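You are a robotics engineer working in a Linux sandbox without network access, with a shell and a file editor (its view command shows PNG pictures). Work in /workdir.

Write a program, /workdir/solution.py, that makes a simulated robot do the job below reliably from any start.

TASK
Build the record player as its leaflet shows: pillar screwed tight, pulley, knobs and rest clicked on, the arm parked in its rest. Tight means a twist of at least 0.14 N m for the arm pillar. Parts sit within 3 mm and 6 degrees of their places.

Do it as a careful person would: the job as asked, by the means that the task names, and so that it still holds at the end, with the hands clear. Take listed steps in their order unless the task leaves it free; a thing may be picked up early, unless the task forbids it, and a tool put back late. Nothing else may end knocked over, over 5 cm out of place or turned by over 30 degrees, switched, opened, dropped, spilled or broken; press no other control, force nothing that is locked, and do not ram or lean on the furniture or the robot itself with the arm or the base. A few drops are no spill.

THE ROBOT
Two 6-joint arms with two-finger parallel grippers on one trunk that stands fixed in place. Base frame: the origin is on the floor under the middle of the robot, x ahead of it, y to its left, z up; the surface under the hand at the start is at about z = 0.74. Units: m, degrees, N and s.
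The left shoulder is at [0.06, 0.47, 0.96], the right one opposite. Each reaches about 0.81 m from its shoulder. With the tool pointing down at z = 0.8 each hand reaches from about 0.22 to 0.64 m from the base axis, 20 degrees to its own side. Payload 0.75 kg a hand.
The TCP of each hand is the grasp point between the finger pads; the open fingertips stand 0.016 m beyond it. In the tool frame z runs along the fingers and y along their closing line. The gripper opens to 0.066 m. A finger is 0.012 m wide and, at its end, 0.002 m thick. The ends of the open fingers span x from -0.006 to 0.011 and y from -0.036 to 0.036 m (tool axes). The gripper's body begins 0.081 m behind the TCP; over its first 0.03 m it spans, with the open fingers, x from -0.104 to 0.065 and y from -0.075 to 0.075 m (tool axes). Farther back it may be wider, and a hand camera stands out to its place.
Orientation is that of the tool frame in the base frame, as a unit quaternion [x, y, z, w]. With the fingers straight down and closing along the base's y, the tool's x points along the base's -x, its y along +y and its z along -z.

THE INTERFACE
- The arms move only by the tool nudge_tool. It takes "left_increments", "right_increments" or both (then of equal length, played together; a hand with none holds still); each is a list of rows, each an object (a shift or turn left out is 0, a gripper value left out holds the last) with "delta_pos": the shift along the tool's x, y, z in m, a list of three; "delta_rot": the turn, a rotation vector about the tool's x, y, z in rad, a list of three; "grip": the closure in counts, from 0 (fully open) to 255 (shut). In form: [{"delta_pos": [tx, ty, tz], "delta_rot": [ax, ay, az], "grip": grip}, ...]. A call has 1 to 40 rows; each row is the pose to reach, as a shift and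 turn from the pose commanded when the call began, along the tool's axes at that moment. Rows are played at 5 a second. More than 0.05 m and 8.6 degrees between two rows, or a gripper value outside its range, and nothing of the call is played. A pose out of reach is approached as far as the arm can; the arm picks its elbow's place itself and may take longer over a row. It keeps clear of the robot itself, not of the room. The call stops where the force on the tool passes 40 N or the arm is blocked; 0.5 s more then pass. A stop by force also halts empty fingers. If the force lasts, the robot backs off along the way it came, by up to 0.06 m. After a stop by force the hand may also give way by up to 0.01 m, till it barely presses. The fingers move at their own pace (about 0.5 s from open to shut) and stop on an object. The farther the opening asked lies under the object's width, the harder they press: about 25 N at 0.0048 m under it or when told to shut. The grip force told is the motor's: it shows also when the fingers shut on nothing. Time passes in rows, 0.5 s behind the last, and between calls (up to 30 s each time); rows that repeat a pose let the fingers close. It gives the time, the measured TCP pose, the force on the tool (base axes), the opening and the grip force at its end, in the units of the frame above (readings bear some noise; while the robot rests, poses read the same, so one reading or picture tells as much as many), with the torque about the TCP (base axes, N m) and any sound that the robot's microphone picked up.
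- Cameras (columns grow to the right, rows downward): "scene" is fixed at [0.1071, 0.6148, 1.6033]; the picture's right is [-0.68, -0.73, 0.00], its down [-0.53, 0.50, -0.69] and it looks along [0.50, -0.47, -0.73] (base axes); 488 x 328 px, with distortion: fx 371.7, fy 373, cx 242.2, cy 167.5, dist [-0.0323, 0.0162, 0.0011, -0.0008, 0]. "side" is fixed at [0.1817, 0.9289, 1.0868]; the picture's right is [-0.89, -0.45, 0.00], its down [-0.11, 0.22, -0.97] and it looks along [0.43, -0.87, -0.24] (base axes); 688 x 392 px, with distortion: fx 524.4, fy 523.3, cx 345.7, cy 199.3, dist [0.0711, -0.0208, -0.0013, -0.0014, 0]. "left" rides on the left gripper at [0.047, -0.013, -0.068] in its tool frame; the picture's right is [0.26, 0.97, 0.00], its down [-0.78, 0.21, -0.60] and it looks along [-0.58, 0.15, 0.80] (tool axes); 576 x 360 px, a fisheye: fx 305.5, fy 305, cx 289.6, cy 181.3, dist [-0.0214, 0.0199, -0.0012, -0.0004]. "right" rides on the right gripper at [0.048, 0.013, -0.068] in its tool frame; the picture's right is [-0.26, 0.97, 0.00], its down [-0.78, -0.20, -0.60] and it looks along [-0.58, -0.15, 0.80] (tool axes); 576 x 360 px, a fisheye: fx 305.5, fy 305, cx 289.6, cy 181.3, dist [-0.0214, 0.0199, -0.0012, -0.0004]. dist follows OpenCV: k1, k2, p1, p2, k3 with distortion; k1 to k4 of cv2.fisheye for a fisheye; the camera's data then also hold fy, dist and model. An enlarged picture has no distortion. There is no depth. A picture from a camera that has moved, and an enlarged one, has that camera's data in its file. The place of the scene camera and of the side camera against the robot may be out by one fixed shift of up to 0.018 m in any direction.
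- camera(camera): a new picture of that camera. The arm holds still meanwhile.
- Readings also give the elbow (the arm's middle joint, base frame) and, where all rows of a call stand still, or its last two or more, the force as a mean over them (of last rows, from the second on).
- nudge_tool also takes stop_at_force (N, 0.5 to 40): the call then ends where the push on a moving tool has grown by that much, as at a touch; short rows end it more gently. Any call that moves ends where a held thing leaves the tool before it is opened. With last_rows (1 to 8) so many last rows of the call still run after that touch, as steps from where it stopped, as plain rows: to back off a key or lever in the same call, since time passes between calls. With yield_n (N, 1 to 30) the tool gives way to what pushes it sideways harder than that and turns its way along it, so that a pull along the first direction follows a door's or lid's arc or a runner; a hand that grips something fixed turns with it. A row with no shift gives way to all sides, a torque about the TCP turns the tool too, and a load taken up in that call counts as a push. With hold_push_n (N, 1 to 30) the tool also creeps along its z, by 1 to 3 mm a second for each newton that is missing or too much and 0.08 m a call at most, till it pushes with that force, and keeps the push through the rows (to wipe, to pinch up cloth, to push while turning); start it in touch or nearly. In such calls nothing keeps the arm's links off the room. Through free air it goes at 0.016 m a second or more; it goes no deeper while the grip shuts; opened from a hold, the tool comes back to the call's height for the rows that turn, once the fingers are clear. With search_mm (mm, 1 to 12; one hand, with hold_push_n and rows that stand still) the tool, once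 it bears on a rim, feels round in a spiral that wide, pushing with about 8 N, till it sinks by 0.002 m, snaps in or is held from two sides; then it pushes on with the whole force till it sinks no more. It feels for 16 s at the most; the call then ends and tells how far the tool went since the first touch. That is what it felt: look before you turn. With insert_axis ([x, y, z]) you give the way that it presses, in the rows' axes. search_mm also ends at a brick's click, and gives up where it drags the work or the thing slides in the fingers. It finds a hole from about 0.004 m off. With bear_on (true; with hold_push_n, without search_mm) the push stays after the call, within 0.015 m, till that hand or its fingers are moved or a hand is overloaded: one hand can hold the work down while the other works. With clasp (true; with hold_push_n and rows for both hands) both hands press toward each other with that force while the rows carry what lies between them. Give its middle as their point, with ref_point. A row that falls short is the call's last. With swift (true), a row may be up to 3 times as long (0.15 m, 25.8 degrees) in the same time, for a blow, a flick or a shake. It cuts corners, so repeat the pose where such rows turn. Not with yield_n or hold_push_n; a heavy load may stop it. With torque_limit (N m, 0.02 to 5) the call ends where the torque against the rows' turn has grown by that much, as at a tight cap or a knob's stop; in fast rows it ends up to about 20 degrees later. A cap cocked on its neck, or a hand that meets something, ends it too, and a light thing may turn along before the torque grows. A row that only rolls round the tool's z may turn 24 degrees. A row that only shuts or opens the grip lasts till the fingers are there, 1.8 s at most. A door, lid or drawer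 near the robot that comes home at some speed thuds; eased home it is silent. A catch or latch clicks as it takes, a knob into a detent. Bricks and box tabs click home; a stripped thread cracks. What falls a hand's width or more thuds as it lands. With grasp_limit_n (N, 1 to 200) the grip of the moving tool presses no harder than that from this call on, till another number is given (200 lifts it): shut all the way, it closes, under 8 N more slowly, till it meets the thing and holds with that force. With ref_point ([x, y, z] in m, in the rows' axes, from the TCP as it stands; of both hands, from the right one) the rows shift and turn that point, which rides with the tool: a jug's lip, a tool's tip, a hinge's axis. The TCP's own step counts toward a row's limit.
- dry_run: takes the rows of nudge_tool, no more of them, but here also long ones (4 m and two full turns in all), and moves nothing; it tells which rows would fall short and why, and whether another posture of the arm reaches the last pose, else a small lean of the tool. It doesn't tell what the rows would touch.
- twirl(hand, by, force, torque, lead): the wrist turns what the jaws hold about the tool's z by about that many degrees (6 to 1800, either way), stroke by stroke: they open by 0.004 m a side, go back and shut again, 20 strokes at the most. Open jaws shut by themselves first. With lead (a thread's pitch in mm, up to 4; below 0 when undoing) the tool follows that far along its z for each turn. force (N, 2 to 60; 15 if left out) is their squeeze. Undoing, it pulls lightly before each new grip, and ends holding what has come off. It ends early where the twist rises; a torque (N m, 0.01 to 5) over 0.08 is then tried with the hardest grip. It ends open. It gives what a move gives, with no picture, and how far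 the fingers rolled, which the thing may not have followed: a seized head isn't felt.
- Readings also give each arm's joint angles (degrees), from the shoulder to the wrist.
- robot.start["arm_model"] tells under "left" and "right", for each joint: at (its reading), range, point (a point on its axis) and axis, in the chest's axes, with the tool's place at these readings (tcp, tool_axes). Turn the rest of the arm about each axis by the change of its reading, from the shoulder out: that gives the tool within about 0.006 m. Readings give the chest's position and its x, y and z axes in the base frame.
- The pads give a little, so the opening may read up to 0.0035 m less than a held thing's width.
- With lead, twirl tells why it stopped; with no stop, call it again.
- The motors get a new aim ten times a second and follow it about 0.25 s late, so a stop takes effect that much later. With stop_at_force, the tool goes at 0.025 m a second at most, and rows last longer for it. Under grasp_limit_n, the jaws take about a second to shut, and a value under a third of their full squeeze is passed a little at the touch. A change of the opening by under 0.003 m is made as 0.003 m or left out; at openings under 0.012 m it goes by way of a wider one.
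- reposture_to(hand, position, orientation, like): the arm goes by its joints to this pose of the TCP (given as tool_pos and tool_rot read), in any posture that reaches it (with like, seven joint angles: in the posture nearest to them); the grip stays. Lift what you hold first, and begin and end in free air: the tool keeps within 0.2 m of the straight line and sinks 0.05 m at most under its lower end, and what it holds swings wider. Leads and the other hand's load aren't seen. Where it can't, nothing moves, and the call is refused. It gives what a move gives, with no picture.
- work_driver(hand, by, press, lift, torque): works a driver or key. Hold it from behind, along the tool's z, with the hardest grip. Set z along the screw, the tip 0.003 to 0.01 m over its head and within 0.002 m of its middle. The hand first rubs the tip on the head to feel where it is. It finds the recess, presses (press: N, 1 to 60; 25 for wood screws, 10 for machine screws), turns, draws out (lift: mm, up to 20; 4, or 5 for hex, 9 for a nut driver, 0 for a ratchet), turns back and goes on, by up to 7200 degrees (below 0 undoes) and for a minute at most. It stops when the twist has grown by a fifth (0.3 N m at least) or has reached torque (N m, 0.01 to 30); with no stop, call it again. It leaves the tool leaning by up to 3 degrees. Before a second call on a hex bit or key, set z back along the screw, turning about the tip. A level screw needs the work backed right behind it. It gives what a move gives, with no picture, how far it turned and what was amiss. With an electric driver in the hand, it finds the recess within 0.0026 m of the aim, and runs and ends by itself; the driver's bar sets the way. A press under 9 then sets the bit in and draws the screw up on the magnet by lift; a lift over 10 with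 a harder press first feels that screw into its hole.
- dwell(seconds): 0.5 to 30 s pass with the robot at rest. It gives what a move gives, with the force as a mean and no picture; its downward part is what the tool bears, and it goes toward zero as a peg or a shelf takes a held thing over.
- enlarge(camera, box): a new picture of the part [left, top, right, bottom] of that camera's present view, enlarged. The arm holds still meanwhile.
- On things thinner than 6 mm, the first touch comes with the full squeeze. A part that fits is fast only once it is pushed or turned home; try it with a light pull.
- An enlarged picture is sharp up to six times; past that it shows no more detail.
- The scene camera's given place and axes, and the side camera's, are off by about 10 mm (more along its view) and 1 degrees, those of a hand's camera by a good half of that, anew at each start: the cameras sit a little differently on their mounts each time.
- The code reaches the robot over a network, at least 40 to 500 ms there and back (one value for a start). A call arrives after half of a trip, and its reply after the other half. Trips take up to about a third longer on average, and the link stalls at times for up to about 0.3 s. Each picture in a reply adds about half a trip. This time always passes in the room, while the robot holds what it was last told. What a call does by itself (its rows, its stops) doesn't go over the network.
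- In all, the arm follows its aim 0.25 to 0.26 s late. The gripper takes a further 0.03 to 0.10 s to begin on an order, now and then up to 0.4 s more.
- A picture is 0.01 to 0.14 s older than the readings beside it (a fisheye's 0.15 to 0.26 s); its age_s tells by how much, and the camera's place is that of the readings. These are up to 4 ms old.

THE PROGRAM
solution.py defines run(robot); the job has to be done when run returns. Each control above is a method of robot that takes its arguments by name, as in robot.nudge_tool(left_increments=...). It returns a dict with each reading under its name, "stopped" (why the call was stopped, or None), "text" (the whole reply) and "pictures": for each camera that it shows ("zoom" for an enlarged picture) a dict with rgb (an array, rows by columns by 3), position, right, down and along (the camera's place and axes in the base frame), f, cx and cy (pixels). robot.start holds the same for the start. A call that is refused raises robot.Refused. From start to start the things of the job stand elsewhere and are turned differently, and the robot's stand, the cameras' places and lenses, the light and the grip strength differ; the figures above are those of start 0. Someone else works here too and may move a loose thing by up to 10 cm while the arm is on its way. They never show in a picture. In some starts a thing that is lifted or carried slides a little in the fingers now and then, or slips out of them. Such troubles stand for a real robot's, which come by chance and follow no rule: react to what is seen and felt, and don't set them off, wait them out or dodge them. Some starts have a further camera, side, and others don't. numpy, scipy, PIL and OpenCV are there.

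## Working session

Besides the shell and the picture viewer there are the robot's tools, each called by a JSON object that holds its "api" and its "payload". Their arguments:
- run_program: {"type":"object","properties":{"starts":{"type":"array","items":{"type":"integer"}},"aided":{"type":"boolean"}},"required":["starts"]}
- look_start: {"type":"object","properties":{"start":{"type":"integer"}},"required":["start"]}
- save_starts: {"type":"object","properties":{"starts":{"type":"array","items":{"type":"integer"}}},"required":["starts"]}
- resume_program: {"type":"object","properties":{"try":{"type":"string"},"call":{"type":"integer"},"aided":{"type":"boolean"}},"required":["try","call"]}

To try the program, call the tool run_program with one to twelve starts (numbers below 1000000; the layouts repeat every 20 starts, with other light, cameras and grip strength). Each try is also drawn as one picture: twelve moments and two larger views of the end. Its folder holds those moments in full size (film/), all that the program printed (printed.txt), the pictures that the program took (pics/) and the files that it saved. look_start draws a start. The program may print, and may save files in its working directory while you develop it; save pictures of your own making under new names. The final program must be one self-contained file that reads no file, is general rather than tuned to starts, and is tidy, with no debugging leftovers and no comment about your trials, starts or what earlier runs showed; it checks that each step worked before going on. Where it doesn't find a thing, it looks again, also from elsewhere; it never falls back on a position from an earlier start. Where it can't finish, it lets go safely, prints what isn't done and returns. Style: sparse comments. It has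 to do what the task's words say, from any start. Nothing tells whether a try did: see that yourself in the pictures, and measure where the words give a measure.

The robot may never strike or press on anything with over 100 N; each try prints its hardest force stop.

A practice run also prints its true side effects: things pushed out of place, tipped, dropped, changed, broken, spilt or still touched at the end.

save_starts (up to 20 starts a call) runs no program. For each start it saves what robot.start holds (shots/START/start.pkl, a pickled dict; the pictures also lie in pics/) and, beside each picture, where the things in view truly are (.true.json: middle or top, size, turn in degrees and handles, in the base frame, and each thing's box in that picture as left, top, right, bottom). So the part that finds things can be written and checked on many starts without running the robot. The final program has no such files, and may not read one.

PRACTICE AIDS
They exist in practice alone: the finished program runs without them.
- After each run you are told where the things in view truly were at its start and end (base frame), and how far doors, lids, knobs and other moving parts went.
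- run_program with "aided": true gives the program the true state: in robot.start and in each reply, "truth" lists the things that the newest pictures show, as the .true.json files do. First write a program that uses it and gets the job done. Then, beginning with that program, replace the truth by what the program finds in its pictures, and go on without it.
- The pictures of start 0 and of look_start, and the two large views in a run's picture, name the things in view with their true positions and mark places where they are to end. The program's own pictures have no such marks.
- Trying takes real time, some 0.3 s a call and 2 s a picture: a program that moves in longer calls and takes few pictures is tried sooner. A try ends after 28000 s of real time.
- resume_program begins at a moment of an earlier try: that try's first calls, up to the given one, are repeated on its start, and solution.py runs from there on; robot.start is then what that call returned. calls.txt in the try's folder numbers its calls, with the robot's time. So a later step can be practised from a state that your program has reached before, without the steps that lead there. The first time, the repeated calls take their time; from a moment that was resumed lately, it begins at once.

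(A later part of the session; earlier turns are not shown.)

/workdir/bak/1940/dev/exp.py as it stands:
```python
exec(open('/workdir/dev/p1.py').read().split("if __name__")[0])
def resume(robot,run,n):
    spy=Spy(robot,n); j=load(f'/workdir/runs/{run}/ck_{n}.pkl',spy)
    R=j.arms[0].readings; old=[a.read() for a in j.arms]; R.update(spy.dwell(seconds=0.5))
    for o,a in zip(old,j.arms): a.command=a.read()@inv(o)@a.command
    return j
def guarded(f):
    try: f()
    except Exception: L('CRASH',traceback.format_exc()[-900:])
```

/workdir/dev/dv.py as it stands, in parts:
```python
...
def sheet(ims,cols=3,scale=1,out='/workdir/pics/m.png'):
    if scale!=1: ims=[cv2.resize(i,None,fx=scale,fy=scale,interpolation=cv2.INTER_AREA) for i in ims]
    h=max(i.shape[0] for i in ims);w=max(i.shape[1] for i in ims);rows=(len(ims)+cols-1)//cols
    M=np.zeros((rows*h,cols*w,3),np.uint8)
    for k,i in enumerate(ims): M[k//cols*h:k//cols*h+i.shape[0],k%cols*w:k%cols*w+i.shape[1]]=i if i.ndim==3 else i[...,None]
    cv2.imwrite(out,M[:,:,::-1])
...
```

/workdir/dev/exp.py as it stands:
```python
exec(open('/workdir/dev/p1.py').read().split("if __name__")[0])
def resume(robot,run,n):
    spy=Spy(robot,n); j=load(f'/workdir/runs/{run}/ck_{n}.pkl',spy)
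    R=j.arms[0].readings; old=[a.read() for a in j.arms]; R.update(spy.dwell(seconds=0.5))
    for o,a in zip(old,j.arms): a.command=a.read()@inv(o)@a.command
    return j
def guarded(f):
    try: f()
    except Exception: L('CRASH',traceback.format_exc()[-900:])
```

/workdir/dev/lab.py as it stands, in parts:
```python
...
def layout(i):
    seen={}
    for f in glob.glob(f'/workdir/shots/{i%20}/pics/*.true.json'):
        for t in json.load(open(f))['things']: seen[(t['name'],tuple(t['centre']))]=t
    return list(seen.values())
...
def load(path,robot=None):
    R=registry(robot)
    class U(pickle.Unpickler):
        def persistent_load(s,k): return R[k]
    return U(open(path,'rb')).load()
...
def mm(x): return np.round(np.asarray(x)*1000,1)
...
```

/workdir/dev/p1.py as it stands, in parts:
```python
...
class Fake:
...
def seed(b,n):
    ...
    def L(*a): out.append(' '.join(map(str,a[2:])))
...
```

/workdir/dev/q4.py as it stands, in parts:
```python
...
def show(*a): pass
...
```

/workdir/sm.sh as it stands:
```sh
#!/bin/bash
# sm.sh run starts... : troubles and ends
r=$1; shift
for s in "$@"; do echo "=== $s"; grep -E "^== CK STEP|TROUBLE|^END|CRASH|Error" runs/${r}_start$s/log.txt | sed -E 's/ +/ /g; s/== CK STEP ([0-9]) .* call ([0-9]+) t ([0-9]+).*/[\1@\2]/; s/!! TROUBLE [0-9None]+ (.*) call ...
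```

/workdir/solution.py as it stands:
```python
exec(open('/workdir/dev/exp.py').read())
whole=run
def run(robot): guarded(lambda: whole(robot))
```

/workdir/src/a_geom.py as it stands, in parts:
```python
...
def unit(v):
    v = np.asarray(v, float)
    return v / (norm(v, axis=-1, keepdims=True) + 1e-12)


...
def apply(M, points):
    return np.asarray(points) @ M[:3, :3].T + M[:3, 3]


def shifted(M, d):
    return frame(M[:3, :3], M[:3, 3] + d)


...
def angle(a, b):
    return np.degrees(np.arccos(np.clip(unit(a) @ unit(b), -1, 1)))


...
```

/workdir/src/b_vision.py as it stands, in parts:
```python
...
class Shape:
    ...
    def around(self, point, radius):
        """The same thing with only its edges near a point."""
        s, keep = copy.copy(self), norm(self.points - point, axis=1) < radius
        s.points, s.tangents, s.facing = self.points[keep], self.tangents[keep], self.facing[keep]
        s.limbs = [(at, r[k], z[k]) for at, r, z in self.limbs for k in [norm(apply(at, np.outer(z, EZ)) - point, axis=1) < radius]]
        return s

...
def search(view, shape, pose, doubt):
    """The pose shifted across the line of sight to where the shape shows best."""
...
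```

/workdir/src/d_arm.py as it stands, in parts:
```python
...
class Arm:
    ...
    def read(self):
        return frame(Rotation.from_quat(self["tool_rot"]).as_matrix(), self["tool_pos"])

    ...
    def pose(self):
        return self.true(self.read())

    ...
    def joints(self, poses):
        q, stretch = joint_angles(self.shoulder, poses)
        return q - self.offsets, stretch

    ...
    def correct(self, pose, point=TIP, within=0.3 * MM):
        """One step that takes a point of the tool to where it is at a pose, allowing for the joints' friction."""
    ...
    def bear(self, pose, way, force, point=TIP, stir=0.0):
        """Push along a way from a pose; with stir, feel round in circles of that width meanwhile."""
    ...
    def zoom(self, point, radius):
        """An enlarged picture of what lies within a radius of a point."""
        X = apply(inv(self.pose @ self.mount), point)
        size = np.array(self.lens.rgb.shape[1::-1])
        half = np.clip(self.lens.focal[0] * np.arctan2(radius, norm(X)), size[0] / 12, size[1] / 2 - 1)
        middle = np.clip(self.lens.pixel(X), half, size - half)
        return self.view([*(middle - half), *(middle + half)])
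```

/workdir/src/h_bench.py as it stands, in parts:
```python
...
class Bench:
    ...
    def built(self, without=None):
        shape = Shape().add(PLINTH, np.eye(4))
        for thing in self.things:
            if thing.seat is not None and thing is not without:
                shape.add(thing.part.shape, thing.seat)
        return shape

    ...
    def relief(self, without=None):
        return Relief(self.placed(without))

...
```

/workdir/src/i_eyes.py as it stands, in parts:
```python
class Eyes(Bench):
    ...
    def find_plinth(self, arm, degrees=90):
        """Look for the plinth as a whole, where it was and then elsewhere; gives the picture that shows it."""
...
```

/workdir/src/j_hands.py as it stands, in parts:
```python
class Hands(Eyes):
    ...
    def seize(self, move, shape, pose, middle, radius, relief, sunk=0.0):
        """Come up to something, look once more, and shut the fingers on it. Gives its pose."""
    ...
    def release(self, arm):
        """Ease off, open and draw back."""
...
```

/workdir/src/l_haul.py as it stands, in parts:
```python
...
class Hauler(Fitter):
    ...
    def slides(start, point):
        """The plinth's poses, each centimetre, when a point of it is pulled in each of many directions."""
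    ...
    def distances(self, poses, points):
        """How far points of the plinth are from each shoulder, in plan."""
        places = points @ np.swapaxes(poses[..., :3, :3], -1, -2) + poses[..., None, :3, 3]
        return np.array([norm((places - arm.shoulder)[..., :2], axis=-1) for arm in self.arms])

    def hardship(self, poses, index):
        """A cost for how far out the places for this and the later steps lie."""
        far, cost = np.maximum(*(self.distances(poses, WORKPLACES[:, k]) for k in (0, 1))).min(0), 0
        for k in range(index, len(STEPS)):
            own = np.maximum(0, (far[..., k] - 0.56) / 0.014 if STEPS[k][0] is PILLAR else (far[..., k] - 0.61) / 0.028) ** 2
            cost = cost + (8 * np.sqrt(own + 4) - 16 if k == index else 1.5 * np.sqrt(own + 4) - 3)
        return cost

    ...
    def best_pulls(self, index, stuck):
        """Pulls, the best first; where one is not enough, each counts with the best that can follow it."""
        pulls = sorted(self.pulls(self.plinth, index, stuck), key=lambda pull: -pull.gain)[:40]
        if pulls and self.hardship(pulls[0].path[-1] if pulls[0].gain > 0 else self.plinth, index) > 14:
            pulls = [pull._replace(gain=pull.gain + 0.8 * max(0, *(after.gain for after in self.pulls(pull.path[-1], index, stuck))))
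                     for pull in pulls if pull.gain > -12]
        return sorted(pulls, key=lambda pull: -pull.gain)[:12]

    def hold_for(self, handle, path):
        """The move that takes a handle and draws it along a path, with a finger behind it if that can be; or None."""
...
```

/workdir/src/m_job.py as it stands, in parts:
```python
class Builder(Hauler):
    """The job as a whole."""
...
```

```bash
cd /workdir; ls runs | tail -14 | tr '\n' ' '; echo; ./sm.sh 024 81 88 91 92 99; awk '/CK STEP 4/,/CK STEP 5/' runs/024_start88/log.txt | grep -vE "^     feed" | sed -E 's/ +/ /g; s/\[ /[/g; s/ \]/]/g' | cut -c1-190 | head -70
```

```text
022_start70 023_start70 024_start81 024_start82 024_start84 024_start86 024_start87 024_start88 024_start89 024_start91 024_start92 024_start93 024_start98 024_start99 
=== 81
[0@109] [1@160] [2@204] [3@248] !stopped in row 4 (left hand): the held thing left the tool; the commanded pose is now the measured one @266 (ensure); !the platter is no longer there @274 (locate); [4@329] [5@415] [6@515] !there is no way to take the tone arm @519 (plan); !there is no way to take the tone arm @533 (plan); !there is no way to take the tone arm @547 (plan); !there is no way to take the tone arm @561 (plan); !there is no way to take the tone arm @593 (plan); !there is no way to take the tone arm @607 (plan); !there is no way to take the tone arm @621 (plan); !there is no way to take the tone arm @653 (plan); !there is no way to take the tone arm @667 (plan); END ['tone arm', 'balance weight', 'pickup head'] t 1437.7 cpu 232.434219613 
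=== 88
[0@117] [1@164] [2@207] [3@249] [4@298] !the grasp has missed @571 (clench); [5@607] [6@682] [7@731] [8@781] [9@829] END [] t 1532.3 cpu 151.452060616 
=== 91
[0@106] [1@160] !the knob is no longer there @164 (locate); [2@229] [3@275] [4@333] !the pillar is no longer there @365 (locate); [5@494] [6@641] [7@735] [8@789] [9@868] END [] t 1730.9 cpu 192.20912773 
=== 92
!the plinth does not follow @77 (bring_near); !the plinth does not follow @96 (bring_near); !the plinth does not follow @116 (bring_near); !the plinth does not follow @138 (bring_near); [0@253] [1@301] [2@379] [3@460] [4@509] [5@617] [6@721] [7@767] [8@835] [9@882] END [] t 1757.5 cpu 202.339939984 
=== 99
!the pulley is not home @130 (fit); !the pulley is not home @160 (fit); [0@181] [1@260] [2@319] [3@364] [4@413] [5@557] [6@657] [7@704] [8@759] [9@815] END [] t 1552.0 cpu 182.339214264 
== CK STEP 4 platter call 298 t 574 cpu 99
PULL 5 gain 7.0 [80.3 55. 0.] left [-16.2 11.7] 6 deg [] 
pregrasp met 0.70 [0.3 0. 0.2] [-0.1 -0.1 -0.2] 62
at grasp True [0.9 -0.8 2.1] [-0.1 0.2 0.]
drawn None asked [-21.3 20.2 2.2] got [-16.5 26.8 -0.2] skew 6 tilt 6 F [-1. 10.9 2.1] w 0.0073 315
find plinth met 0.81 [1.8 -2.7 -0.3] [0.1 0.2 1.6] 63
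moved [-12. 14.1 0.4] [0.4 0.2 7.9]
== CK drawn call 320 t 614 cpu 100
locate pillar 0.79 [0.2 0.1 0.5] [-0.1 -1. -0.] [64, 65]
plan pillar right goal cost 0.1 1.8 0.0 w22/30 tilt 15 17
pregrasp met 0.85 [0.5 0.9 0.3] [0.5 -0.2 -0.] 66
at grasp True [-1.8 1.1 0.6] [-0.1 -0.7 -0.]
held met 0.74 [-0.4 -0.3 0.2] [-0.3 2.1 0.1] w 0.0205 67
== CK picked call 338 t 651 cpu 103
held met 0.77 [-0.1 -0.1 0.2] [-0.1 0. 0.1] w 0.0205 68
plinth met 0.78 [0.8 1. 0.3] [-0.3 0. 0.1] [69]
aim met 0.75 [-0.2 0.1 0.] [-0.2 0.1 0.] [0. -0. 0.] [70, 71]
 fed left 7.9 side [-0.3 -0.6 -0.] ang 0.2 F [2.1 1.8 1.] T [-0.07 0.09 0.03] w 0.0205 354
== CK entered call 354 t 673 cpu 104
 stroke h 7.8 10 40 [-0.8 -0.2 0.1] [-0.1 0.2 0.] T [-0.07 0.09 0.03] F [2.1 1.8 1.] w 0.0205 354
 stroke h 7.5 50 0 [1.1 -1. 4.3] [-0.2 -0. 0.2] T [0.23 0.06 0.07] F [-1.3 -3.1 -1.] w 0.0205 355
 stroke h 7.5 0 50 [-0.6 0.3 0.9] [0.1 -0.3 -0.2] T [-0.15 0.14 0.01] F [2. 2.4 5.9] w 0.0195 361
 stroke h 7.2 50 0 [-0.6 -0.9 0.9] [-0.1 0.2 0.2] T [0.33 0.03 0.06] F [-4.4 -7.7 1.5] w 0.0195 362
 stroke h 7.2 0 50 [-2.6 0.4 -2.4] [0.2 -0.3 -0.] T [-0.13 0.12 0.03] F [2.1 4.5 5.2] w 0.0195 371
 stroke h 6.9 50 0 [-2.6 -1.1 -2.7] [-0.4 -0.4 -0.] T [0.12 0.01 0.08] F [-4.4 -7. 4.9] w 0.0195 372
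 stroke h 6.9 0 50 [-0.6 0.3 0.3] [0.2 -0.2 0.1] T [-0.07 0.17 0.01] F [-0.5 -1.8 3.4] w 0.02 378
 stroke h 6.6 50 0 [-0.6 -0.8 -0.1] [-0.2 -0.3 0.1] T [0.13 0.02 0.03] F [-2. -5.1 0.4] w 0.0195 379
 stroke h 6.6 0 50 [4. 0.8 4.8] [-0.5 0.7 0.] T [-0.16 -0.01 -0.06] F [2.1 2.1 4.3] w 0.0205 388
 stroke h 6.3 40 0 [4.4 -0.4 4.3] [0. 0.9 0.1] T [0.21 0.19 0.03] F [-6.6 -11. 0.8] w 0.0205 389
 stroke h 6.3 0 40 [1.6 0.7 1.9] [-0.1 0.4 0.1] T [-0.08 0.08 -0.04] F [1.7 2. 2.9] w 0.0195 398
 stroke h 6.0 40 0 [2.3 -0.2 1.6] [-0.2 0. 0.2] T [0.3 0.04 0.06] F [-2.8 -5. -0.7] w 0.0195 399
 stroke h 6.0 0 40 [1.5 0.5 1.4] [-0.2 0.4 -0.1] T [0.05 -0.02 0.02] F [2.2 2. -0.5] w 0.0195 408
 stroke h 5.7 40 0 [1.6 -0.7 1.2] [-0.2 0.3 0.1] T [0.35 0.03 0.07] F [-4.4 -7.9 0.4] w 0.0195 409
 stroke h 5.7 0 40 [2.6 0.5 3.6] [-0.3 0.2 0.2] T [0.03 0.13 0.01] F [0.5 0.2 0.6] w 0.0205 418
 stroke h 5.5 40 0 [2.7 -0.8 3.3] [-0.1 0.3 0.4] T [0.21 0.13 0.07] F [-4.6 -7.7 0.3] w 0.0205 419
 stroke h 5.5 0 40 [-3.1 0.4 -5.] [0. -0.4 -0.1] T [-0.11 -0.02 -0.02] F [4.4 7.2 0.5] w 0.0203 428
 stroke h 5.2 40 0 [-2.9 -0.6 -5.3] [-0.1 -0.7 0.2] T [0.23 0.06 0.04] F [-4. -5.7 4.6] w 0.0203 429
 stroke h 5.2 0 40 [-0.6 0.2 -1.5] [0. 0.1 -0.2] T [-0.18 -0.07 -0.02] F [5.3 6.7 0.6] w 0.0205 438
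 stroke h 4.9 40 0 [-0.4 -1.1 -1.5] [-0.1 -0.2 0.3] T [0.23 0.09 0.09] F [-2.6 -6.7 1.7] w 0.0205 439
 stroke h 4.9 0 40 [-0.3 0.3 -1.1] [0.1 0.3 -0.3] T [0.09 -0.03 0.] F [3.4 5.7 -1.2] w 0.0208 448
 stroke h 4.7 40 0 [-0.2 -1. -1.2] [0. -0. 0.3] T [0.02 0.21 0.05] F [-0.2 -1. 3.6] w 0.0208 449
 stroke h 4.7 0 40 [2.5 0.3 2.5] [-0.1 0.5 0.1] T [0.05 -0.17 0.01] F [2.8 6. -0.5] w 0.021 458
 stroke h 4.4 40 0 [2.6 -1. 2.2] [-0.1 0.3 0.1] T [0.16 0.03 0.04] F [-3.2 -4.5 -0.4] w 0.021 459
 stroke h 4.4 0 40 [2.7 0. 4.4] [-0.1 0. 0.2] T [-0.15 0.04 -0.02] F [2.9 2.8 5.6] w 0.021 468
 stroke h 4.1 40 0 [2.8 -1. 4.2] [-0.2 0.5 0.1] T [0.34 0.05 0.06] F [-3.2 -4. -2.9] w 0.021 469
 stroke h 4.1 0 40 [0.7 0.2 0.3] [-0.3 0.3 -0.2] T [0.05 -0.13 -0.06] F [2.6 2.7 -0.1] w 0.0205 478
 stroke h 3.9 40 0 [0.4 -1.1 0.5] [-0.1 0.3 0.2] T [0.15 0.19 0.05] F [-4.6 -8.6 1.8] w 0.0205 479
 stroke h 3.9 0 40 [-5.7 -0.1 -7.2] [0.2 -0.7 -0.3] T [0. 0.01 -0.04] F [-0.5 0.6 -0.9] w 0.0198 488
 stroke h 3.6 40 0 [-6.6 -1.6 -7.] [-0.3 -1.1 -0.3] T [0.11 -0.03 0.05] F [-3.6 -6.5 6.2] w 0.0195 489
 stroke h 3.6 0 40 [0.5 -0. 0.9] [-0.2 0.1 0.2] T [-0.28 0.08 0.] F [1.6 1.8 6.2] w 0.0195 495
 stroke h 3.3 40 0 [0.3 -1.2 0.8] [-0.1 0.3 0.1] T [0.28 0.15 0.04] F [-5.6 -9.8 3.] w 0.0195 496
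 stroke h 3.3 0 40 [-0.6 -0.3 0.2] [0. 0.1 -0.2] T [-0.29 0.18 0.02] F [0.4 1.3 8.2] w 0.0195 504
 stroke h 3.1 40 0 [-0.6 -0.9 -0.] [0. -0. 0.1] T [0.14 0.19 0.07] F [-3.5 -4.3 1.3] w 0.0195 505
 stroke h 3.1 0 40 [0.3 -0.1 0.] [-0. -0. 0.] T [-0.03 -0.18 -0.01] F [-1.7 -1.3 1.9] w 0.02 511
 stroke h 2.8 40 0 [-0.1 -0.9 -0.1] [-0.1 0.1 -0.1] T [0. 0.14 0.02] F [-2.9 -6.5 2.9] w 0.0198 512
 stroke h 2.8 0 40 [1.9 0.2 2.6] [0.2 0.2 -0.1] T [0.11 -0.01 0.] F [-0.3 -2.6 0.1] w 0.0205 521
 stroke h 2.5 40 0 [1.4 -0.8 2.5] [-0.1 0.3 0.1] T [0.18 0.09 0.05] F [-5.3 -7.3 1.2] w 0.0205 522
 stroke h 2.5 0 40 [1.3 0. 2.4] [0. 0.2 0.] T [0.22 -0.18 0.01] F [-1.8 -2.9 -0.3] w 0.0205 531
 stroke h 2.3 40 0 [1. -1. 2.3] [-0. 0.5 0.3] T [0.28 0.05 0.05] F [-5.9 -8. 1.8] w 0.0205 532
 stroke h 2.3 0 40 [0.4 -0. 0.5] [-0. 0.2 0.] T [-0.13 0.11 0.] F [1.6 0.5 5.5] w 0.0205 538
 stroke h 2.0 40 0 [0.4 -0.6 -0.1] [-0. 0.1 0.3] T [0.31 0.01 0.09] F [-4.8 -5.2 1.1] w 0.0205 539
 stroke h 2.0 0 40 [0. 0.3 0.6] [0.2 -0.1 -0.1] T [0.19 -0.09 0.03] F [-4. -5.2 0.3] w 0.0208 544
 stroke h 1.7 40 0 [-0.2 -0.9 0.3] [-0.2 -0.1 -0.3] T [0.24 -0.13 0.06] F [-2.8 -6.3 0.1] w 0.0208 545
 stroke h 1.7 0 40 [-0.5 0.2 -2.] [0.1 0.1 0.2] T [0.02 0.17 0.04] F [5.9 6.9 -0.1] w 0.0208 554
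 stroke h 1.5 40 0 [-0.7 -0.7 -1.9] [-0.1 0.2 -0.2] T [0.09 0.1 0.05] F [-7.4 -10.5 5.6] w 0.0208 555
 stroke h 1.5 0 40 [0.2 -0. 0.4] [0.1 0.1 -0.] T [0.02 0.04 -0.05] F [-2. -1.6 3.4] w 0.0208 561
 stroke h 1.2 40 10 [0.2 -0.6 0.2] [-0. -0.2 0.4] T [0.17 0.26 0.04] F [-5.1 -8.1 3.1] w 0.0205 562
!! TROUBLE 5 the grasp has missed call 571 _hands.py", line 29, in clench
== CK trouble call 571 t 1012 cpu 106
find plinth met 0.77 [-11.3 -16.2 0.5] [0. -0.3 -2.6] 72
```

```bash
cd /workdir; cat > dev/q5.py <<'E'
exec(open('/workdir/dev/p1.py').read().split("if __name__")[0])
import re
for d in sorted(glob.glob('runs/02[34]_start*')):
    T=open(d+'/log.txt').read()
    m=re.search(r'CK STEP 5 pillar call (\d+)',T)
    if not m: continue
    seg=T[:m.start()]; seg=seg[seg.rfind('CK STEP 4'):]
    e=re.findall(r'CK entered call (\d+)',seg)
    if not e: continue
    b=load(f'{d}/ck_{e[0]}.pkl',Fake()); a=[a for a in b.arms if a.load][0]
    st=re.findall(r'stroke h (\S+) (\d+) (\d+)',seg)
    print(d[5:],a.side,'r %.3f'%norm((apply(b.plinth,PILLAR.seats[0][:3,3])-a.shoulder)[:2]),'lean %.0f'%angle(a.pose[:3,2],-EZ),'stretch %.3f'%a.joints(a.pose)[1],'strokes',len(st),'max',max(int(s[2]) for s in st),'calls',int(m[1])-int(e[0]), re.findall(r'stop .* by (\S+) h (\S+)',seg), re.findall(r'SEAT pillar short (\S+)',seg))
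E
python dev/q5.py; grep -n "blocked" runs/024_start88/printed.txt runs/024_start88/log.txt | head; tail -n 12 runs/024_start88/texts.txt | cut -c1-400
```

```text
024_start81 right r 0.472 lean 0 stretch 0.475 strokes 11 max 320 calls 53 [('140.1', '-1.6'), ('3.1', '-1.6')] ['-0.8']
024_start88 right r 0.652 lean 18 stretch 0.593 strokes 50 max 170 calls 253 [('90.3', '-1.1'), ('7.5', '-1.1')] ['-0.6']
024_start91 left r 0.556 lean 1 stretch 0.563 strokes 11 max 320 calls 57 [('123.3', '-1.4'), ('4.0', '-1.5')] ['-1.2']
024_start92 right r 0.570 lean 0 stretch 0.578 strokes 11 max 320 calls 56 [('127.2', '-1.5'), ('3.2', '-1.5')] ['-1.1']
024_start99 right r 0.470 lean 1 stretch 0.479 strokes 11 max 320 calls 50 [('132.8', '-1.5'), ('3.8', '-1.5')] ['-0.9']
runs/024_start88/printed.txt:2:stopped in row 6 (right hand): the arm was blocked; the commanded pose is now the measured one
right_tool_rot: [-0.186, 0.982, -0.007, 0.016]
right_force: [0.8, 0.4, 0.1]
right_mean force: [0.4, 0.38, -0.02]
right_torque: [-0.01, 0.02, -0.02]
right_width: 0.066
right_gripper_force: 0.0
right_joint angles: [10.9, -14.5, 0.0, 117.9, -0.9, 74.8, -10.2]
right_elbow: [0.0431, -0.473, 1.2649]
left joints allow a turn about the tool's z of: [160.0, -180.0]
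chest position: [0.0, -0.0001, 0.96]
chest axes: [[1.0, 0.0, 0.0], [0.0, 1.0, 0.0], [0.0, 0.0, 1.0]]
stops so far: 1
```

```bash
cd /workdir; cat > dev/q6.py <<'E'
exec(open('/workdir/dev/p1.py').read().split("if __name__")[0])
def top(b,extra=()):
    R=b.relief(); h=np.clip((R.height-0.735)/0.09,0,1); im=cv2.applyColorMap(np.uint8(h*255),cv2.COLORMAP_TURBO)[:,:,::-1].copy()
    P=lambda p:tuple(int(v) for v in ((np.array(p[:2])-R.LOW)/R.CELL)[::-1])
    for a in b.arms:
        for r in (0.56,0.61,0.7): cv2.circle(im,P(a.shoulder),int(r*1000),(255,255,255),1)
    for t in b.things: cv2.circle(im,P(t.middle),3,(255,0,255),-1)
    for M in extra: cv2.polylines(im,[np.array([P(apply(M,(x,y,0))) for x,y in((.125,.095),(.125,-.095),(-.125,-.095),(-.125,.095))])],True,(255,255,0),1)
    return im[100:750,250:1350][::-1,::-1]
if __name__=='__main__':
    b=load(sys.argv[1],Fake()); i=int(sys.argv[2])
    print('hardship',b.hardship(b.plinth,i),b.distances(b.plinth,WORKPLACES[:,1]).min(0))
    P=b.best_pulls(i,[])
    for p in P[:8]: print('%.1f'%p.gain,mm(p.handle.point),mm(p.path[-1][:2,3]-p.path[0][:2,3]),[t.part.name for t in p.blockers],p.climbs,'%.1f'%b.hardship(p.path[-1],i),b.hold_for(p.handle,p.path[:8]) is not None)
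    sheet([top(b,[p.path[-1] for p in P[:1]])],1,0.7)
E
python dev/q6.py runs/024_start88/ck_320.pkl 5; grep -n "^PULL\|^moved" runs/024_start88/log.txt
```

```text
hardship 0.00012743958219374463 [0.499 0.476 0.443 0.515 0.528 0.559 0.588 0.558 0.521 0.534]
-0.9 [80.3 55.   0. ] [ 7.9 15.3] [] False 0.0 True
-0.9 [80.3 55.   0. ] [ 3.5 14.9] [] False 0.0 True
-0.9 [80.3 55.   0. ] [-1.1 13.5] [] False 0.0 True
-0.9 [80.3 55.   0. ] [-5.7 11.2] [] False 0.0 True
-0.9 [80.3 55.   0. ] [-9.9  8.1] [] False 0.0 True
-0.9 [80.3 55.   0. ] [-13.4   4.4] [] False 0.0 True
-0.9 [80.3 55.   0. ] [-16.1   0.5] [] False 0.0 True
-0.9 [80.3 55.   0. ] [-17.6  -3.5] [] False 0.0 True
58:PULL 0 gain 9.1 [-39.8   5.    1. ] right [-104.8   56.2] -6 deg [] 
72:moved [-80.   37.3  -0.4] [-0.2 -1.8 -5.7]
280:PULL 5 gain 7.0 [80.3 55.   0. ] left [-16.2  11.7] 6 deg [] 
295:moved [-12.   14.1   0.4] [0.4 0.2 7.9]
```

View /workdir/pics/m.png

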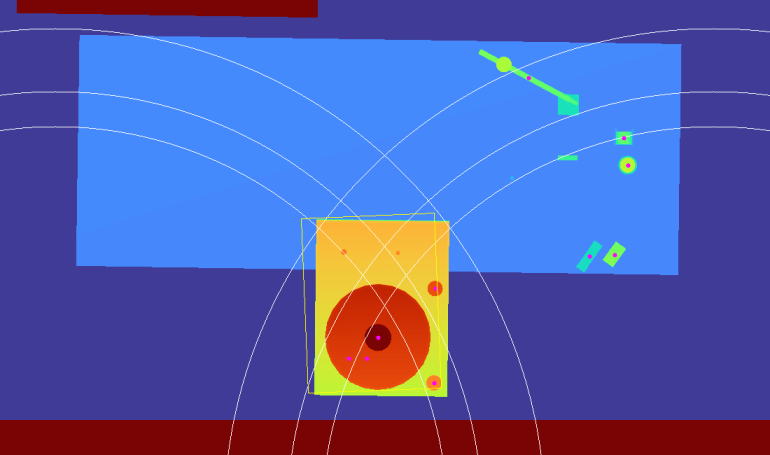

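```bash
cd /workdir; tail -n 26 runs/024_start88/texts.txt | head -16 | cut -c1-300; tail -n 3 runs/024_start88/calls.txt | cut -c1-300; python - <<'E'
import pickle
s=pickle.load(open('/workdir/shots/0/start.pkl','rb'))
print([(j['range']) for j in s['arm_model']['right']['joints']] if 'joints' in s['arm_model']['right'] else s['arm_model']['right'])
E
grep -l "blocked" runs/02[0-4]*/texts.txt; grep -h "^stopped\|stopped in" runs/02[34]*/texts.txt | cut -c1-110 | sed -E 's/row [0-9]+/row N/' | sort | uniq -c
```

```text
--- 842 enlarge {'camera': 'left', 'box': [118, 0, 458, 310]}
1.29 times; it has an f, cx and cy of its own
--- 843 nudge_tool {'left_increments': 19}
t: 1532.3
left_tool_pos: [0.3274, 0.4231, 0.9982]
left_tool_rot: [0.174, 0.985, 0.005, -0.009]
left_force: [2.8, -0.7, 0.3]
left_mean force: [2.67, -0.43, 0.77]
left_torque: [0.0, 0.13, 0.0]
left_width: 0.066
left_gripper_force: 0.2
left_joint angles: [10.3, -14.4, 0.0, 117.5, -0.6, 78.1, -9.6]
left_elbow: [0.0429, 0.4731, 1.2651]
right_tool_pos: [0.3361, -0.4201, 0.9962]
right_tool_rot: [-0.186, 0.982, -0.007, 0.016]
right_force: [0.8, 0.4, 0.1]
841 1524.3 s enlarge
842 1524.8 s enlarge
843 1532.3 s nudge_tool
{'at': [54.51, 28.21, 0.0, 65.41, -0.01, 87.4, 54.2], 'range': [[-175.0, 175.0], [-104.0, 70.0], [0.0, 0.0], [2.0, 178.0], [-175.0, 175.0], [-105.0, 126.0], [-175.0, 175.0]], 'point': [[0.06, -0.47, -0.048], [0.06, -0.47, 0.0], [0.06, -0.47, 0.0], [0.1728, -0.3118, 0.2362], [0.2887, -0.1493, 0.2236], [0.3466, -0.068, 0.2173], [0.3456, -0.0696, 0.1126]], 'axis': [[0.0, 0.0, 1.0], [-0.8142, 0.5806, 0.0], [0.0, 0.0, 0.0], [-0.8142, 0.5806, 0.0], [0.5794, 0.8126, -0.0631], [-0.8142, 0.5806, -0.0002], [-0.0101, -0.0146, -0.9998]], 'slides': [False, False, False, False, False, False, False], 'tcp': [0.3447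, -0.071, 0.0176], 'tool_axes': [[-0.9999, -0.0045, 0.0094], [-0.0046, 0.9999, -0.0145], [-0.0093, -0.0146, -0.9999]]}
runs/021_start63/texts.txt
runs/024_start88/texts.txt
      2 stopped in row N (left hand): the held thing left the tool; the commanded pose is now the measured one
      4 stopped in row N (left hand): the torque grew by the amount asked; the commanded pose is now the measured one
      1 stopped in row N (right hand): the arm was blocked; the commanded pose is now the measured one
      4 stopped in row N (right hand): the held thing left the tool; the commanded pose is now the measured one
      3 stopped in row N (right hand): the torque grew by the amount asked; the commanded pose is now the measured on
      3 stopped in row N (right hand): the torque grew by the amount asked; the commanded pose is now the measured one
```

```bash
cd /workdir; sed -n '/CK surveyed/,/CK STEP 0/p' runs/024_start92/log.txt | grep -E "^PULL|^drawn|^moved|^lifted|TROUBLE|^plan" | sed -E 's/ +/ /g; s/\[ /[/g; s/ \]/]/g' | cut -c1-170; grep "^plinth \[" runs/024_start92/log.txt | cut -c1-150; grep TRUTH runs/024_start92/log.txt | grep -oE "'(green work board|player plinth)': [^]]*\][^]]*\]"; python - <<'E'
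exec(open('/workdir/dev/lab.py').read())
print([(t['name'],t['centre'],t['yaw'],t['tilt']) for t in layout(92) if t['name'] in('green work board','player plinth')])
E
```

```text
PULL 0 gain 37.2 [-104.8 -75.8 0.] right [-53.4 -12.1] -6 deg [] 
drawn None asked [-58.6 2. 0.9] got [-59.7 2.8 1.8] skew 5 tilt 2 F [13.5 2.5 -7.7] w 0.0056 55
moved [-46.8 -26.5 -0.1] [0.1 -0.1 -12.6]
PULL 0 gain 16.3 [80.3 -22.1 0.] right [-195. 158.2] 19 deg [] climbs
lifted [0.8 8.9 23.3] F [-2.2 0.7 -7.2] w 0.0054
drawn stopped in row 6 (right hand): the held thing left the tool; the commanded pose is now the measured one asked [-49.2 49.9 5.2] got [-42.2 60. 19.8] skew 62 tilt 39 
moved [0.7 -0.7 0.] [-0.1 -0.1 -0.2]
!! TROUBLE 0 the plinth does not follow call 77 l.py", line 145, in bring_near
PULL 0 gain 16.1 [80.3 -22.1 0.] right [-195. 158.6] 19 deg [] climbs
lifted [0.8 7.2 18.9] F [-8.8 -3.8 -7.6] w 0.0054
drawn stopped in row 6 (right hand): the held thing left the tool; the commanded pose is now the measured one asked [-49.2 50.1 4.4] got [-44.2 65.1 18.2] skew 62 tilt 39
moved [1.4 0.2 0.6] [-0.1 0.4 -0.]
!! TROUBLE 0 the plinth does not follow call 96 l.py", line 145, in bring_near
PULL 0 gain 16.0 [80.3 -22.1 0.] right [-195. 158.6] 19 deg [] climbs
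lifted [-0.5 5.9 19.7] F [-6.7 -3.5 -6.8] w 0.0054
drawn stopped in row 8 (right hand): the held thing left the tool; the commanded pose is now the measured one asked [-50.3 50. 5.2] got [-56.8 72. 19.3] skew 62 tilt 39 F
moved [-11.3 -0.4 1.5] [0.2 -1.2 -0.9]
!! TROUBLE 0 the plinth does not follow call 116 l.py", line 145, in bring_near
PULL 0 gain 14.0 [80.3 -22.1 0.] right [-194.9 160.6] 18 deg [] climbs
lifted [5.3 4.5 26.7] F [1.3 -0.2 -0.3] w 0.0
drawn None asked [-47.8 49.6 5.] got [-47.7 51.3 10.2] skew 25 tilt 47 F [3.2 1.4 -2.] w 0.0 133
moved [1. 2.2 0.5] [-0.2 -0. 0.9]
!! TROUBLE 0 the plinth does not follow call 138 l.py", line 145, in bring_near
PULL 0 gain 14.7 [80.3 -22.1 0.] right [-195. 158.6] 19 deg [] climbs
lifted [1.9 9. 20.3] F [-9. -1. -7.8] w 0.0058
drawn None asked [-47.2 50.3 6.7] got [-45.6 48.2 1.7] skew 26 tilt 47 F [15.6 -1. -8.7] w 0.0054 172
moved [-60.5 24.4 -0.4] [0. -0.1 3.2]
PULL 0 gain 14.7 [-39.8 5. 1.] right [-148.4 4.8] 7 deg [] 
drawn None asked [-69.6 -2.7 -0.4] got [-66.3 -8.6 -3.2] skew 1 tilt 8 F [10.4 -4.7 -3.5] w 0.0163 192
moved [-67.6 -16.9 -0.1] [-0.1 -0.1 2.5]
PULL 0 gain 7.2 [-39.8 5. 1.] right [-66.5 -14.3] 6 deg [] 
drawn None asked [-67.2 -17.9 2.4] got [-67.3 -22.4 -2.7] skew 3 tilt 1 F [8.7 3.4 -6.4] w 0.0166 209
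moved [-62.5 -29.8 -1.9] [0. -1.1 8.5]
plan pulley left goal cost 0.1 0.8 0.0 w14/22 tilt 15 16
plinth [ 665.  -134.9  792.4] [-0.   1.6 -4.9] board [536.2 -68.6 750. ] [ -0.   -0.  -95.8] [array([ 0.6,  0.1, -0.2, -3.2,  1.1, -1.5]), array([-0.7
'player plinth': [([0.395, -0.123, 0.777], 1.0, 1)]
'green work board': [([0.531, -0.062, 0.754], -96.0, 0)]
[('player plinth', [0.672, -0.128, 0.777], -5.0, 1), ('green work board', [0.543, -0.061, 0.754], -96.0, 0)]
```

```bash
cd /workdir; cat > dev/q7.py <<'E'
exec(open('/workdir/dev/q6.py').read().split("if __name__=='__main__':\n    b=load")[0])
ims=[]
for n in map(int,sys.argv[1:]):
    b=Builder(Fake()); seed(b,n); im=np.ascontiguousarray(top(b))
    def P(p): return (int(1099-((p[1]+0.8)*1000-250)),int(649-((p[0]-0.05)*1000-100)))
    for h in HANDLES[:6]: cv2.circle(im,P(apply(b.plinth,h.point)),6,(255,255,255) if h.step==5 else (0,255,0) if h.step==6 else (0,0,0),-1)
    for f in FEET: cv2.circle(im,P(apply(b.plinth,f)),8,(0,0,255),2)
    cv2.putText(im,str(n),(10,40),0,1.5,(255,255,255),2); ims.append(im)
sheet(ims,2,0.55)
E
python dev/q7.py 12 17; python - <<'E'
exec(open('/workdir/dev/lab.py').read())
for n in range(20): print(n,[(t['centre'][:2],t['yaw'],t['tilt']) for t in layout(n) if t['name'] in('green work board','player plinth')])
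E
```

```text
0 [([0.576, 0.053], -174.0, 0), ([0.585, 0.04], -90.0, 0)]
1 [([0.499, -0.08], 177.0, 0), ([0.566, -0.067], -89.0, 0)]
2 [([0.571, -0.079], -178.0, 0), ([0.585, -0.06], -90.0, 0)]
3 [([0.538, -0.033], -91.0, 0)]
4 [([0.567, -0.065], -144.0, 0)]
5 [([0.542, 0.032], 20.0, 0), ([0.615, 0.019], -90.0, 0)]
6 [([0.411, 0.149], -4.0, 1), ([0.535, 0.14], -90.0, 0)]
7 [([0.544, -0.012], -164.0, 0), ([0.535, -0.01], -90.0, 0)]
8 [([0.449, -0.05], -2.0, 1), ([0.577, 0.013], -90.0, 0)]
9 [([0.433, 0.063], -4.0, 1), ([0.553, 0.068], -89.0, 0)]
10 [([0.483, 0.015], -91.0, 0), ([0.518, 0.015], -91.0, 0)]
11 [([0.5, 0.09], -90.0, 0), ([0.535, 0.09], -90.0, 0)]
12 [([0.672, -0.128], -5.0, 1), ([0.543, -0.061], -96.0, 0)]
13 [([0.566, -0.003], 175.0, 0), ([0.585, -0.01], -90.0, 0)]
14 [([0.535, -0.057], -3.0, 0), ([0.564, 0.006], -92.0, 0)]
15 [([0.621, 0.075], -92.0, 0), ([0.566, 0.058], -89.0, 0)]
16 [([0.489, 0.072], -91.0, 0), ([0.524, 0.071], -91.0, 0)]
17 [([0.672, -0.141], 1.0, 1), ([0.55, -0.046], -93.0, 0)]
18 [([0.505, -0.055], -91.0, 0), ([0.531, -0.008], -90.0, 0)]
19 [([0.454, -0.078], -177.0, 1), ([0.535, -0.01], -90.0, 0)]
```

View /workdir/pics/m.png

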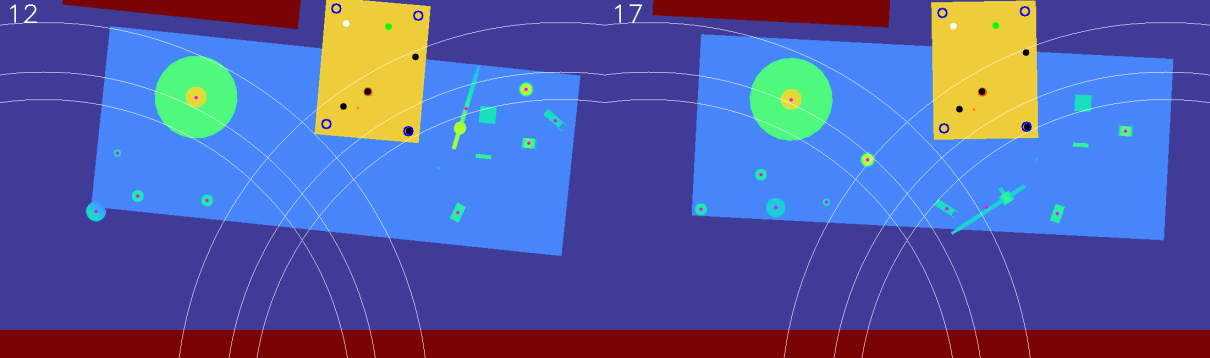

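```bash
cd /workdir; grep "== CK" runs/024_start92/log.txt | head -5; cat > dev/xa.py <<'E'
exec(open('/workdir/dev/exp.py').read())
def tr(j,tag):
    j.robot.truth={}; r=j.robot.camera(camera='scene'); T=j.robot.truth
    L(tag,[(k[-6:],T[k][0]['centre'],T[k][0]['yaw'],T[k][0]['tilt']) for k in('player plinth','green work board') if k in T])
def go(robot):
    j=resume(robot,'024_start92',N); j.ghosts=[]; tr(j,'start')
    h=HANDLES[0]; path=j.slides(j.plinth,h.point)[12,:10]; m=j.hold_for(h,path); a=m.arm
    j.seize(m,j.built().around(h.point,0.03),j.plinth,h.point,0.024,j.relief()); p0=a.pose
    for f in (8,12,12,15,15,18,18,21,21,24,24,27):
        a.bear(shifted(a.pose,-0.003*EX),-EX,f)
        L(f,mm(a.pose[:3,3]-p0[:3,3]),a['force'],a['width'],a.heard); tr(j,'   ')
        if a.pose[0,3]<p0[0,3]-0.09: break
    j.release(a); j.find_plinth(a,25); tr(j,'end')
N=60
def run(robot): guarded(lambda: go(robot))
E
cp dev/xa.py solution.py
```

```text
== CK surveyed call 45 t 110 cpu 73
== CK drawn call 60 t 166 cpu 77
== CK trouble call 77 t 200 cpu 78
== CK trouble call 96 t 239 cpu 79
== CK trouble call 116 t 277 cpu 81
```

{"api": "resume_program", "payload": {"try": "024_start92", "call": 60, "aided": true}}

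```text
start 92: the program ran to its end; ended at 211 s after 39 calls; force stops 0; side effects: none; picture: runs/025_start92/film.png
truly, at the start (base frame, m): player plinth middle [0.672, -0.128, 0.777], turned -5.0 degrees; idler wheel middle [0.415, 0.375, 0.753], turned 46.0 degrees; turntable platter middle [0.623, 0.193, 0.77], turned -96.0 degrees; tone arm middle [0.603, -0.298, 0.76], turned 73.0 degrees; balance weight middle [0.539, -0.412, 0.762], turned -96.0 degrees; pickup head middle [0.413, -0.283, 0.759], turned 64.0 degrees; motor pulley middle [0.521, 0.336, 0.757], turned 74.0 degrees; arm pillar middle [0.637, -0.407, 0.766], turned -28.0 degrees; arm rest middle [0.581, -0.46, 0.757], turned -41.0 degrees; control knob middle [0.435, 0.173, 0.758], turned -101.0 degrees; control knob middle [0.443, 0.299, 0.758], turned 179.0 degrees; green work board middle [0.543, -0.061, 0.754], turned -96.0 degrees
truly, at the end (base frame, m): player plinth middle [0.528, -0.157, 0.778], turned -14.0 degrees; idler wheel middle [0.4, 0.399, 0.754], turned 57.0 degrees; turntable platter middle [0.586, 0.195, 0.77], turned -103.0 degrees; tone arm middle [0.506, -0.291, 0.76], turned 67.0 degrees; balance weight middle [0.429, -0.397, 0.762], turned -102.0 degrees; pickup head middle [0.319, -0.253, 0.759], turned 58.0 degrees; motor pulley middle [0.503, 0.349, 0.757], turned 67.0 degrees; arm pillar middle [0.527, -0.403, 0.766], turned -35.0 degrees; arm rest middle [0.466, -0.448, 0.757], turned -91.0 degrees; control knob middle [0.396, 0.198, 0.758], turned -109.0 degrees; control knob middle [0.421, 0.322, 0.758], turned 171.0 degrees; green work board middle [0.474, -0.047, 0.754], turned -103.0 degrees
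```

```bash
cd /workdir; grep -v "^     feed" runs/025_start92/log.txt | sed -E 's/ +/ /g' | cut -c1-150; cat runs/025_start92/printed.txt | head
```

```text
start [('plinth', [0.624, -0.151, 0.778], -17.0, 1), (' board', [0.542, -0.061, 0.754], -96.0, 0)]
pregrasp met 0.86 [1.4 2.3 0.5] [-0.4 -0.3 -0.5] 0
at grasp True [0.8 1. 1.6] [ 0.9 -0.1 0.1]
8 [-3.4 -2.2 0.4] [18.2 4.2 -4.1] 0.0165 
 [('plinth', [0.622, -0.152, 0.778], -16.0, 1), (' board', [0.542, -0.061, 0.754], -96.0, 0)]
12 [-7.9 -6.1 0.6] [22.9 4. -4.2] 0.0166 
 [('plinth', [0.618, -0.155, 0.778], -14.0, 1), (' board', [0.542, -0.061, 0.754], -96.0, 0)]
12 [-11.4 -9.7 0.7] [22.3 5.3 -3.4] 0.0166 
 [('plinth', [0.615, -0.157, 0.778], -12.0, 1), (' board', [0.542, -0.061, 0.754], -96.0, 0)]
15 [-16.6 -14.1 0.7] [22.6 2.1 -3.6] 0.0168 
 [('plinth', [0.611, -0.161, 0.778], -9.0, 1), (' board', [0.541, -0.061, 0.754], -96.0, 0)]
15 [-21.7 -17.9 0.8] [26.1 4.8 -5.1] 0.0168 
 [('plinth', [0.606, -0.164, 0.778], -8.0, 1), (' board', [0.54, -0.061, 0.754], -96.0, 0)]
18 [-32.7 -17.8 0.5] [18.7 1.5 -3.8] 0.0166 
 [('plinth', [0.594, -0.164, 0.778], -8.0, 1), (' board', [0.53, -0.06, 0.754], -97.0, 0)]
18 [-45.6 -16.3 0.6] [21.5 2. -4.3] 0.0166 
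 [('plinth', [0.581, -0.163, 0.778], -10.0, 1), (' board', [0.518, -0.058, 0.754], -98.0, 0)]
21 [-62.1 -13.9 0.6] [17.4 -0.8 -3.2] 0.0168 
 [('plinth', [0.564, -0.162, 0.778], -11.0, 1), (' board', [0.504, -0.056, 0.754], -99.0, 0)]
21 [-75.4 -12.1 0.5] [23.8 4.8 -5.6] 0.017 
 [('plinth', [0.55, -0.161, 0.778], -12.0, 1), (' board', [0.492, -0.053, 0.754], -100.0, 0)]
24 [-96.8 -6.6 0.7] [19.5 0.1 -3.8] 0.0171 
 [('plinth', [0.528, -0.157, 0.778], -14.0, 1), (' board', [0.474, -0.047, 0.754], -103.0, 0)]
find plinth met 0.73 [-89.9 -33.7 -1.8] [ 0.1 -0.1 3.3] 1
end [('plinth', [0.528, -0.157, 0.778], -14.0, 1), (' board', [0.474, -0.047, 0.754], -103.0, 0)]
```

```bash
cd /workdir; cat > dev/xa.py <<'E'
exec(open('/workdir/dev/exp.py').read())
def tr(j,tag):
    j.robot.truth={}; r=j.robot.camera(camera='scene'); T=j.robot.truth
    L(tag,[(T[k][0]['centre'],T[k][0]['yaw'],T[k][0]['tilt']) for k in('player plinth','green work board') if k in T])
def go(robot):
    j=resume(robot,'024_start92',N); j.ghosts=[]; tr(j,'start')
    h=HANDLES[5]
    for k in (11,):
        path=j.slides(j.plinth,h.point)[k,:7]; m=j.hold_for(h,path); a=m.arm; way=unit(apply(path[-1],h.point)-apply(path[0],h.point))
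        m=m._replace(approach=shifted(m.approach,-1.2*MM*EZ))
        j.seize(m,j.built().around(h.point,0.03),j.plinth,h.point,0.024,j.relief()); p0=a.pose
        L('way',way,'closing',p0[:3,1],'z',p0[:3,2]); show(a.zoom(apply(a.pose,TIP),0.02),[])
        for f in (2,3.5,5,6.5,8,10):
            a.bear(shifted(p0,0.006*EZ),EZ,f)
            L(f,mm(a.pose[:3,3]-p0[:3,3]),a['force'],a['width'],a.heard); tr(j,'   ')
            if a.pose[2,3]>p0[2,3]+0.007: break
        show(a.zoom(apply(a.pose,TIP),0.02),[])
        for i in range(1,12):
            s=a.correct(shifted(p0,0.009*EZ+way*min(0.006*i,(a.pose-p0)[:3,3]@way+0.007)),within=MM)
            L(i,s,mm(a.pose[:3,3]-p0[:3,3]),a['force'],a['width'],a.heard); tr(j,'   ')
            if s: break
        show(a.zoom(apply(a.pose,TIP),0.02),[])
        a.bear(shifted(a.pose,(p0[2,3]-a.pose[2,3])*EZ),-EZ,0)
        j.release(a); j.find_plinth(a,25); tr(j,'end')
N=60
def run(robot): guarded(lambda: go(robot))
E
cp dev/xa.py solution.py
```

```text
(no output)
```

{"api": "resume_program", "payload": {"try": "024_start92", "call": 60, "aided": true}}

```text
start 92: the program ran to its end; ended at 217 s after 51 calls; force stops 0; side effects: none; picture: runs/026_start92/film.png
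truly, at the start (base frame, m): player plinth middle [0.672, -0.128, 0.777], turned -5.0 degrees; idler wheel middle [0.415, 0.375, 0.753], turned 46.0 degrees; turntable platter middle [0.623, 0.193, 0.77], turned -96.0 degrees; tone arm middle [0.603, -0.298, 0.76], turned 73.0 degrees; balance weight middle [0.539, -0.412, 0.762], turned -96.0 degrees; pickup head middle [0.413, -0.283, 0.759], turned 64.0 degrees; motor pulley middle [0.521, 0.336, 0.757], turned 74.0 degrees; arm pillar middle [0.637, -0.407, 0.766], turned -28.0 degrees; arm rest middle [0.581, -0.46, 0.757], turned -41.0 degrees; control knob middle [0.435, 0.173, 0.758], turned -101.0 degrees; control knob middle [0.443, 0.299, 0.758], turned 179.0 degrees; green work board middle [0.543, -0.061, 0.754], turned -96.0 degrees
truly, at the end (base frame, m): player plinth middle [0.617, -0.154, 0.779], turned -20.0 degrees; idler wheel middle [0.414, 0.375, 0.753], turned 46.0 degrees; turntable platter middle [0.623, 0.192, 0.77], turned -96.0 degrees; tone arm middle [0.601, -0.299, 0.76], turned 73.0 degrees; balance weight middle [0.537, -0.412, 0.762], turned -96.0 degrees; pickup head middle [0.411, -0.283, 0.759], turned 64.0 degrees; motor pulley middle [0.52, 0.335, 0.757], turned 74.0 degrees; arm pillar middle [0.635, -0.408, 0.766], turned -29.0 degrees; arm rest middle [0.579, -0.46, 0.757], turned -77.0 degrees; control knob middle [0.434, 0.173, 0.758], turned -101.0 degrees; control knob middle [0.442, 0.299, 0.758], turned 179.0 degrees; green work board middle [0.542, -0.061, 0.754], turned -96.0 degrees
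```

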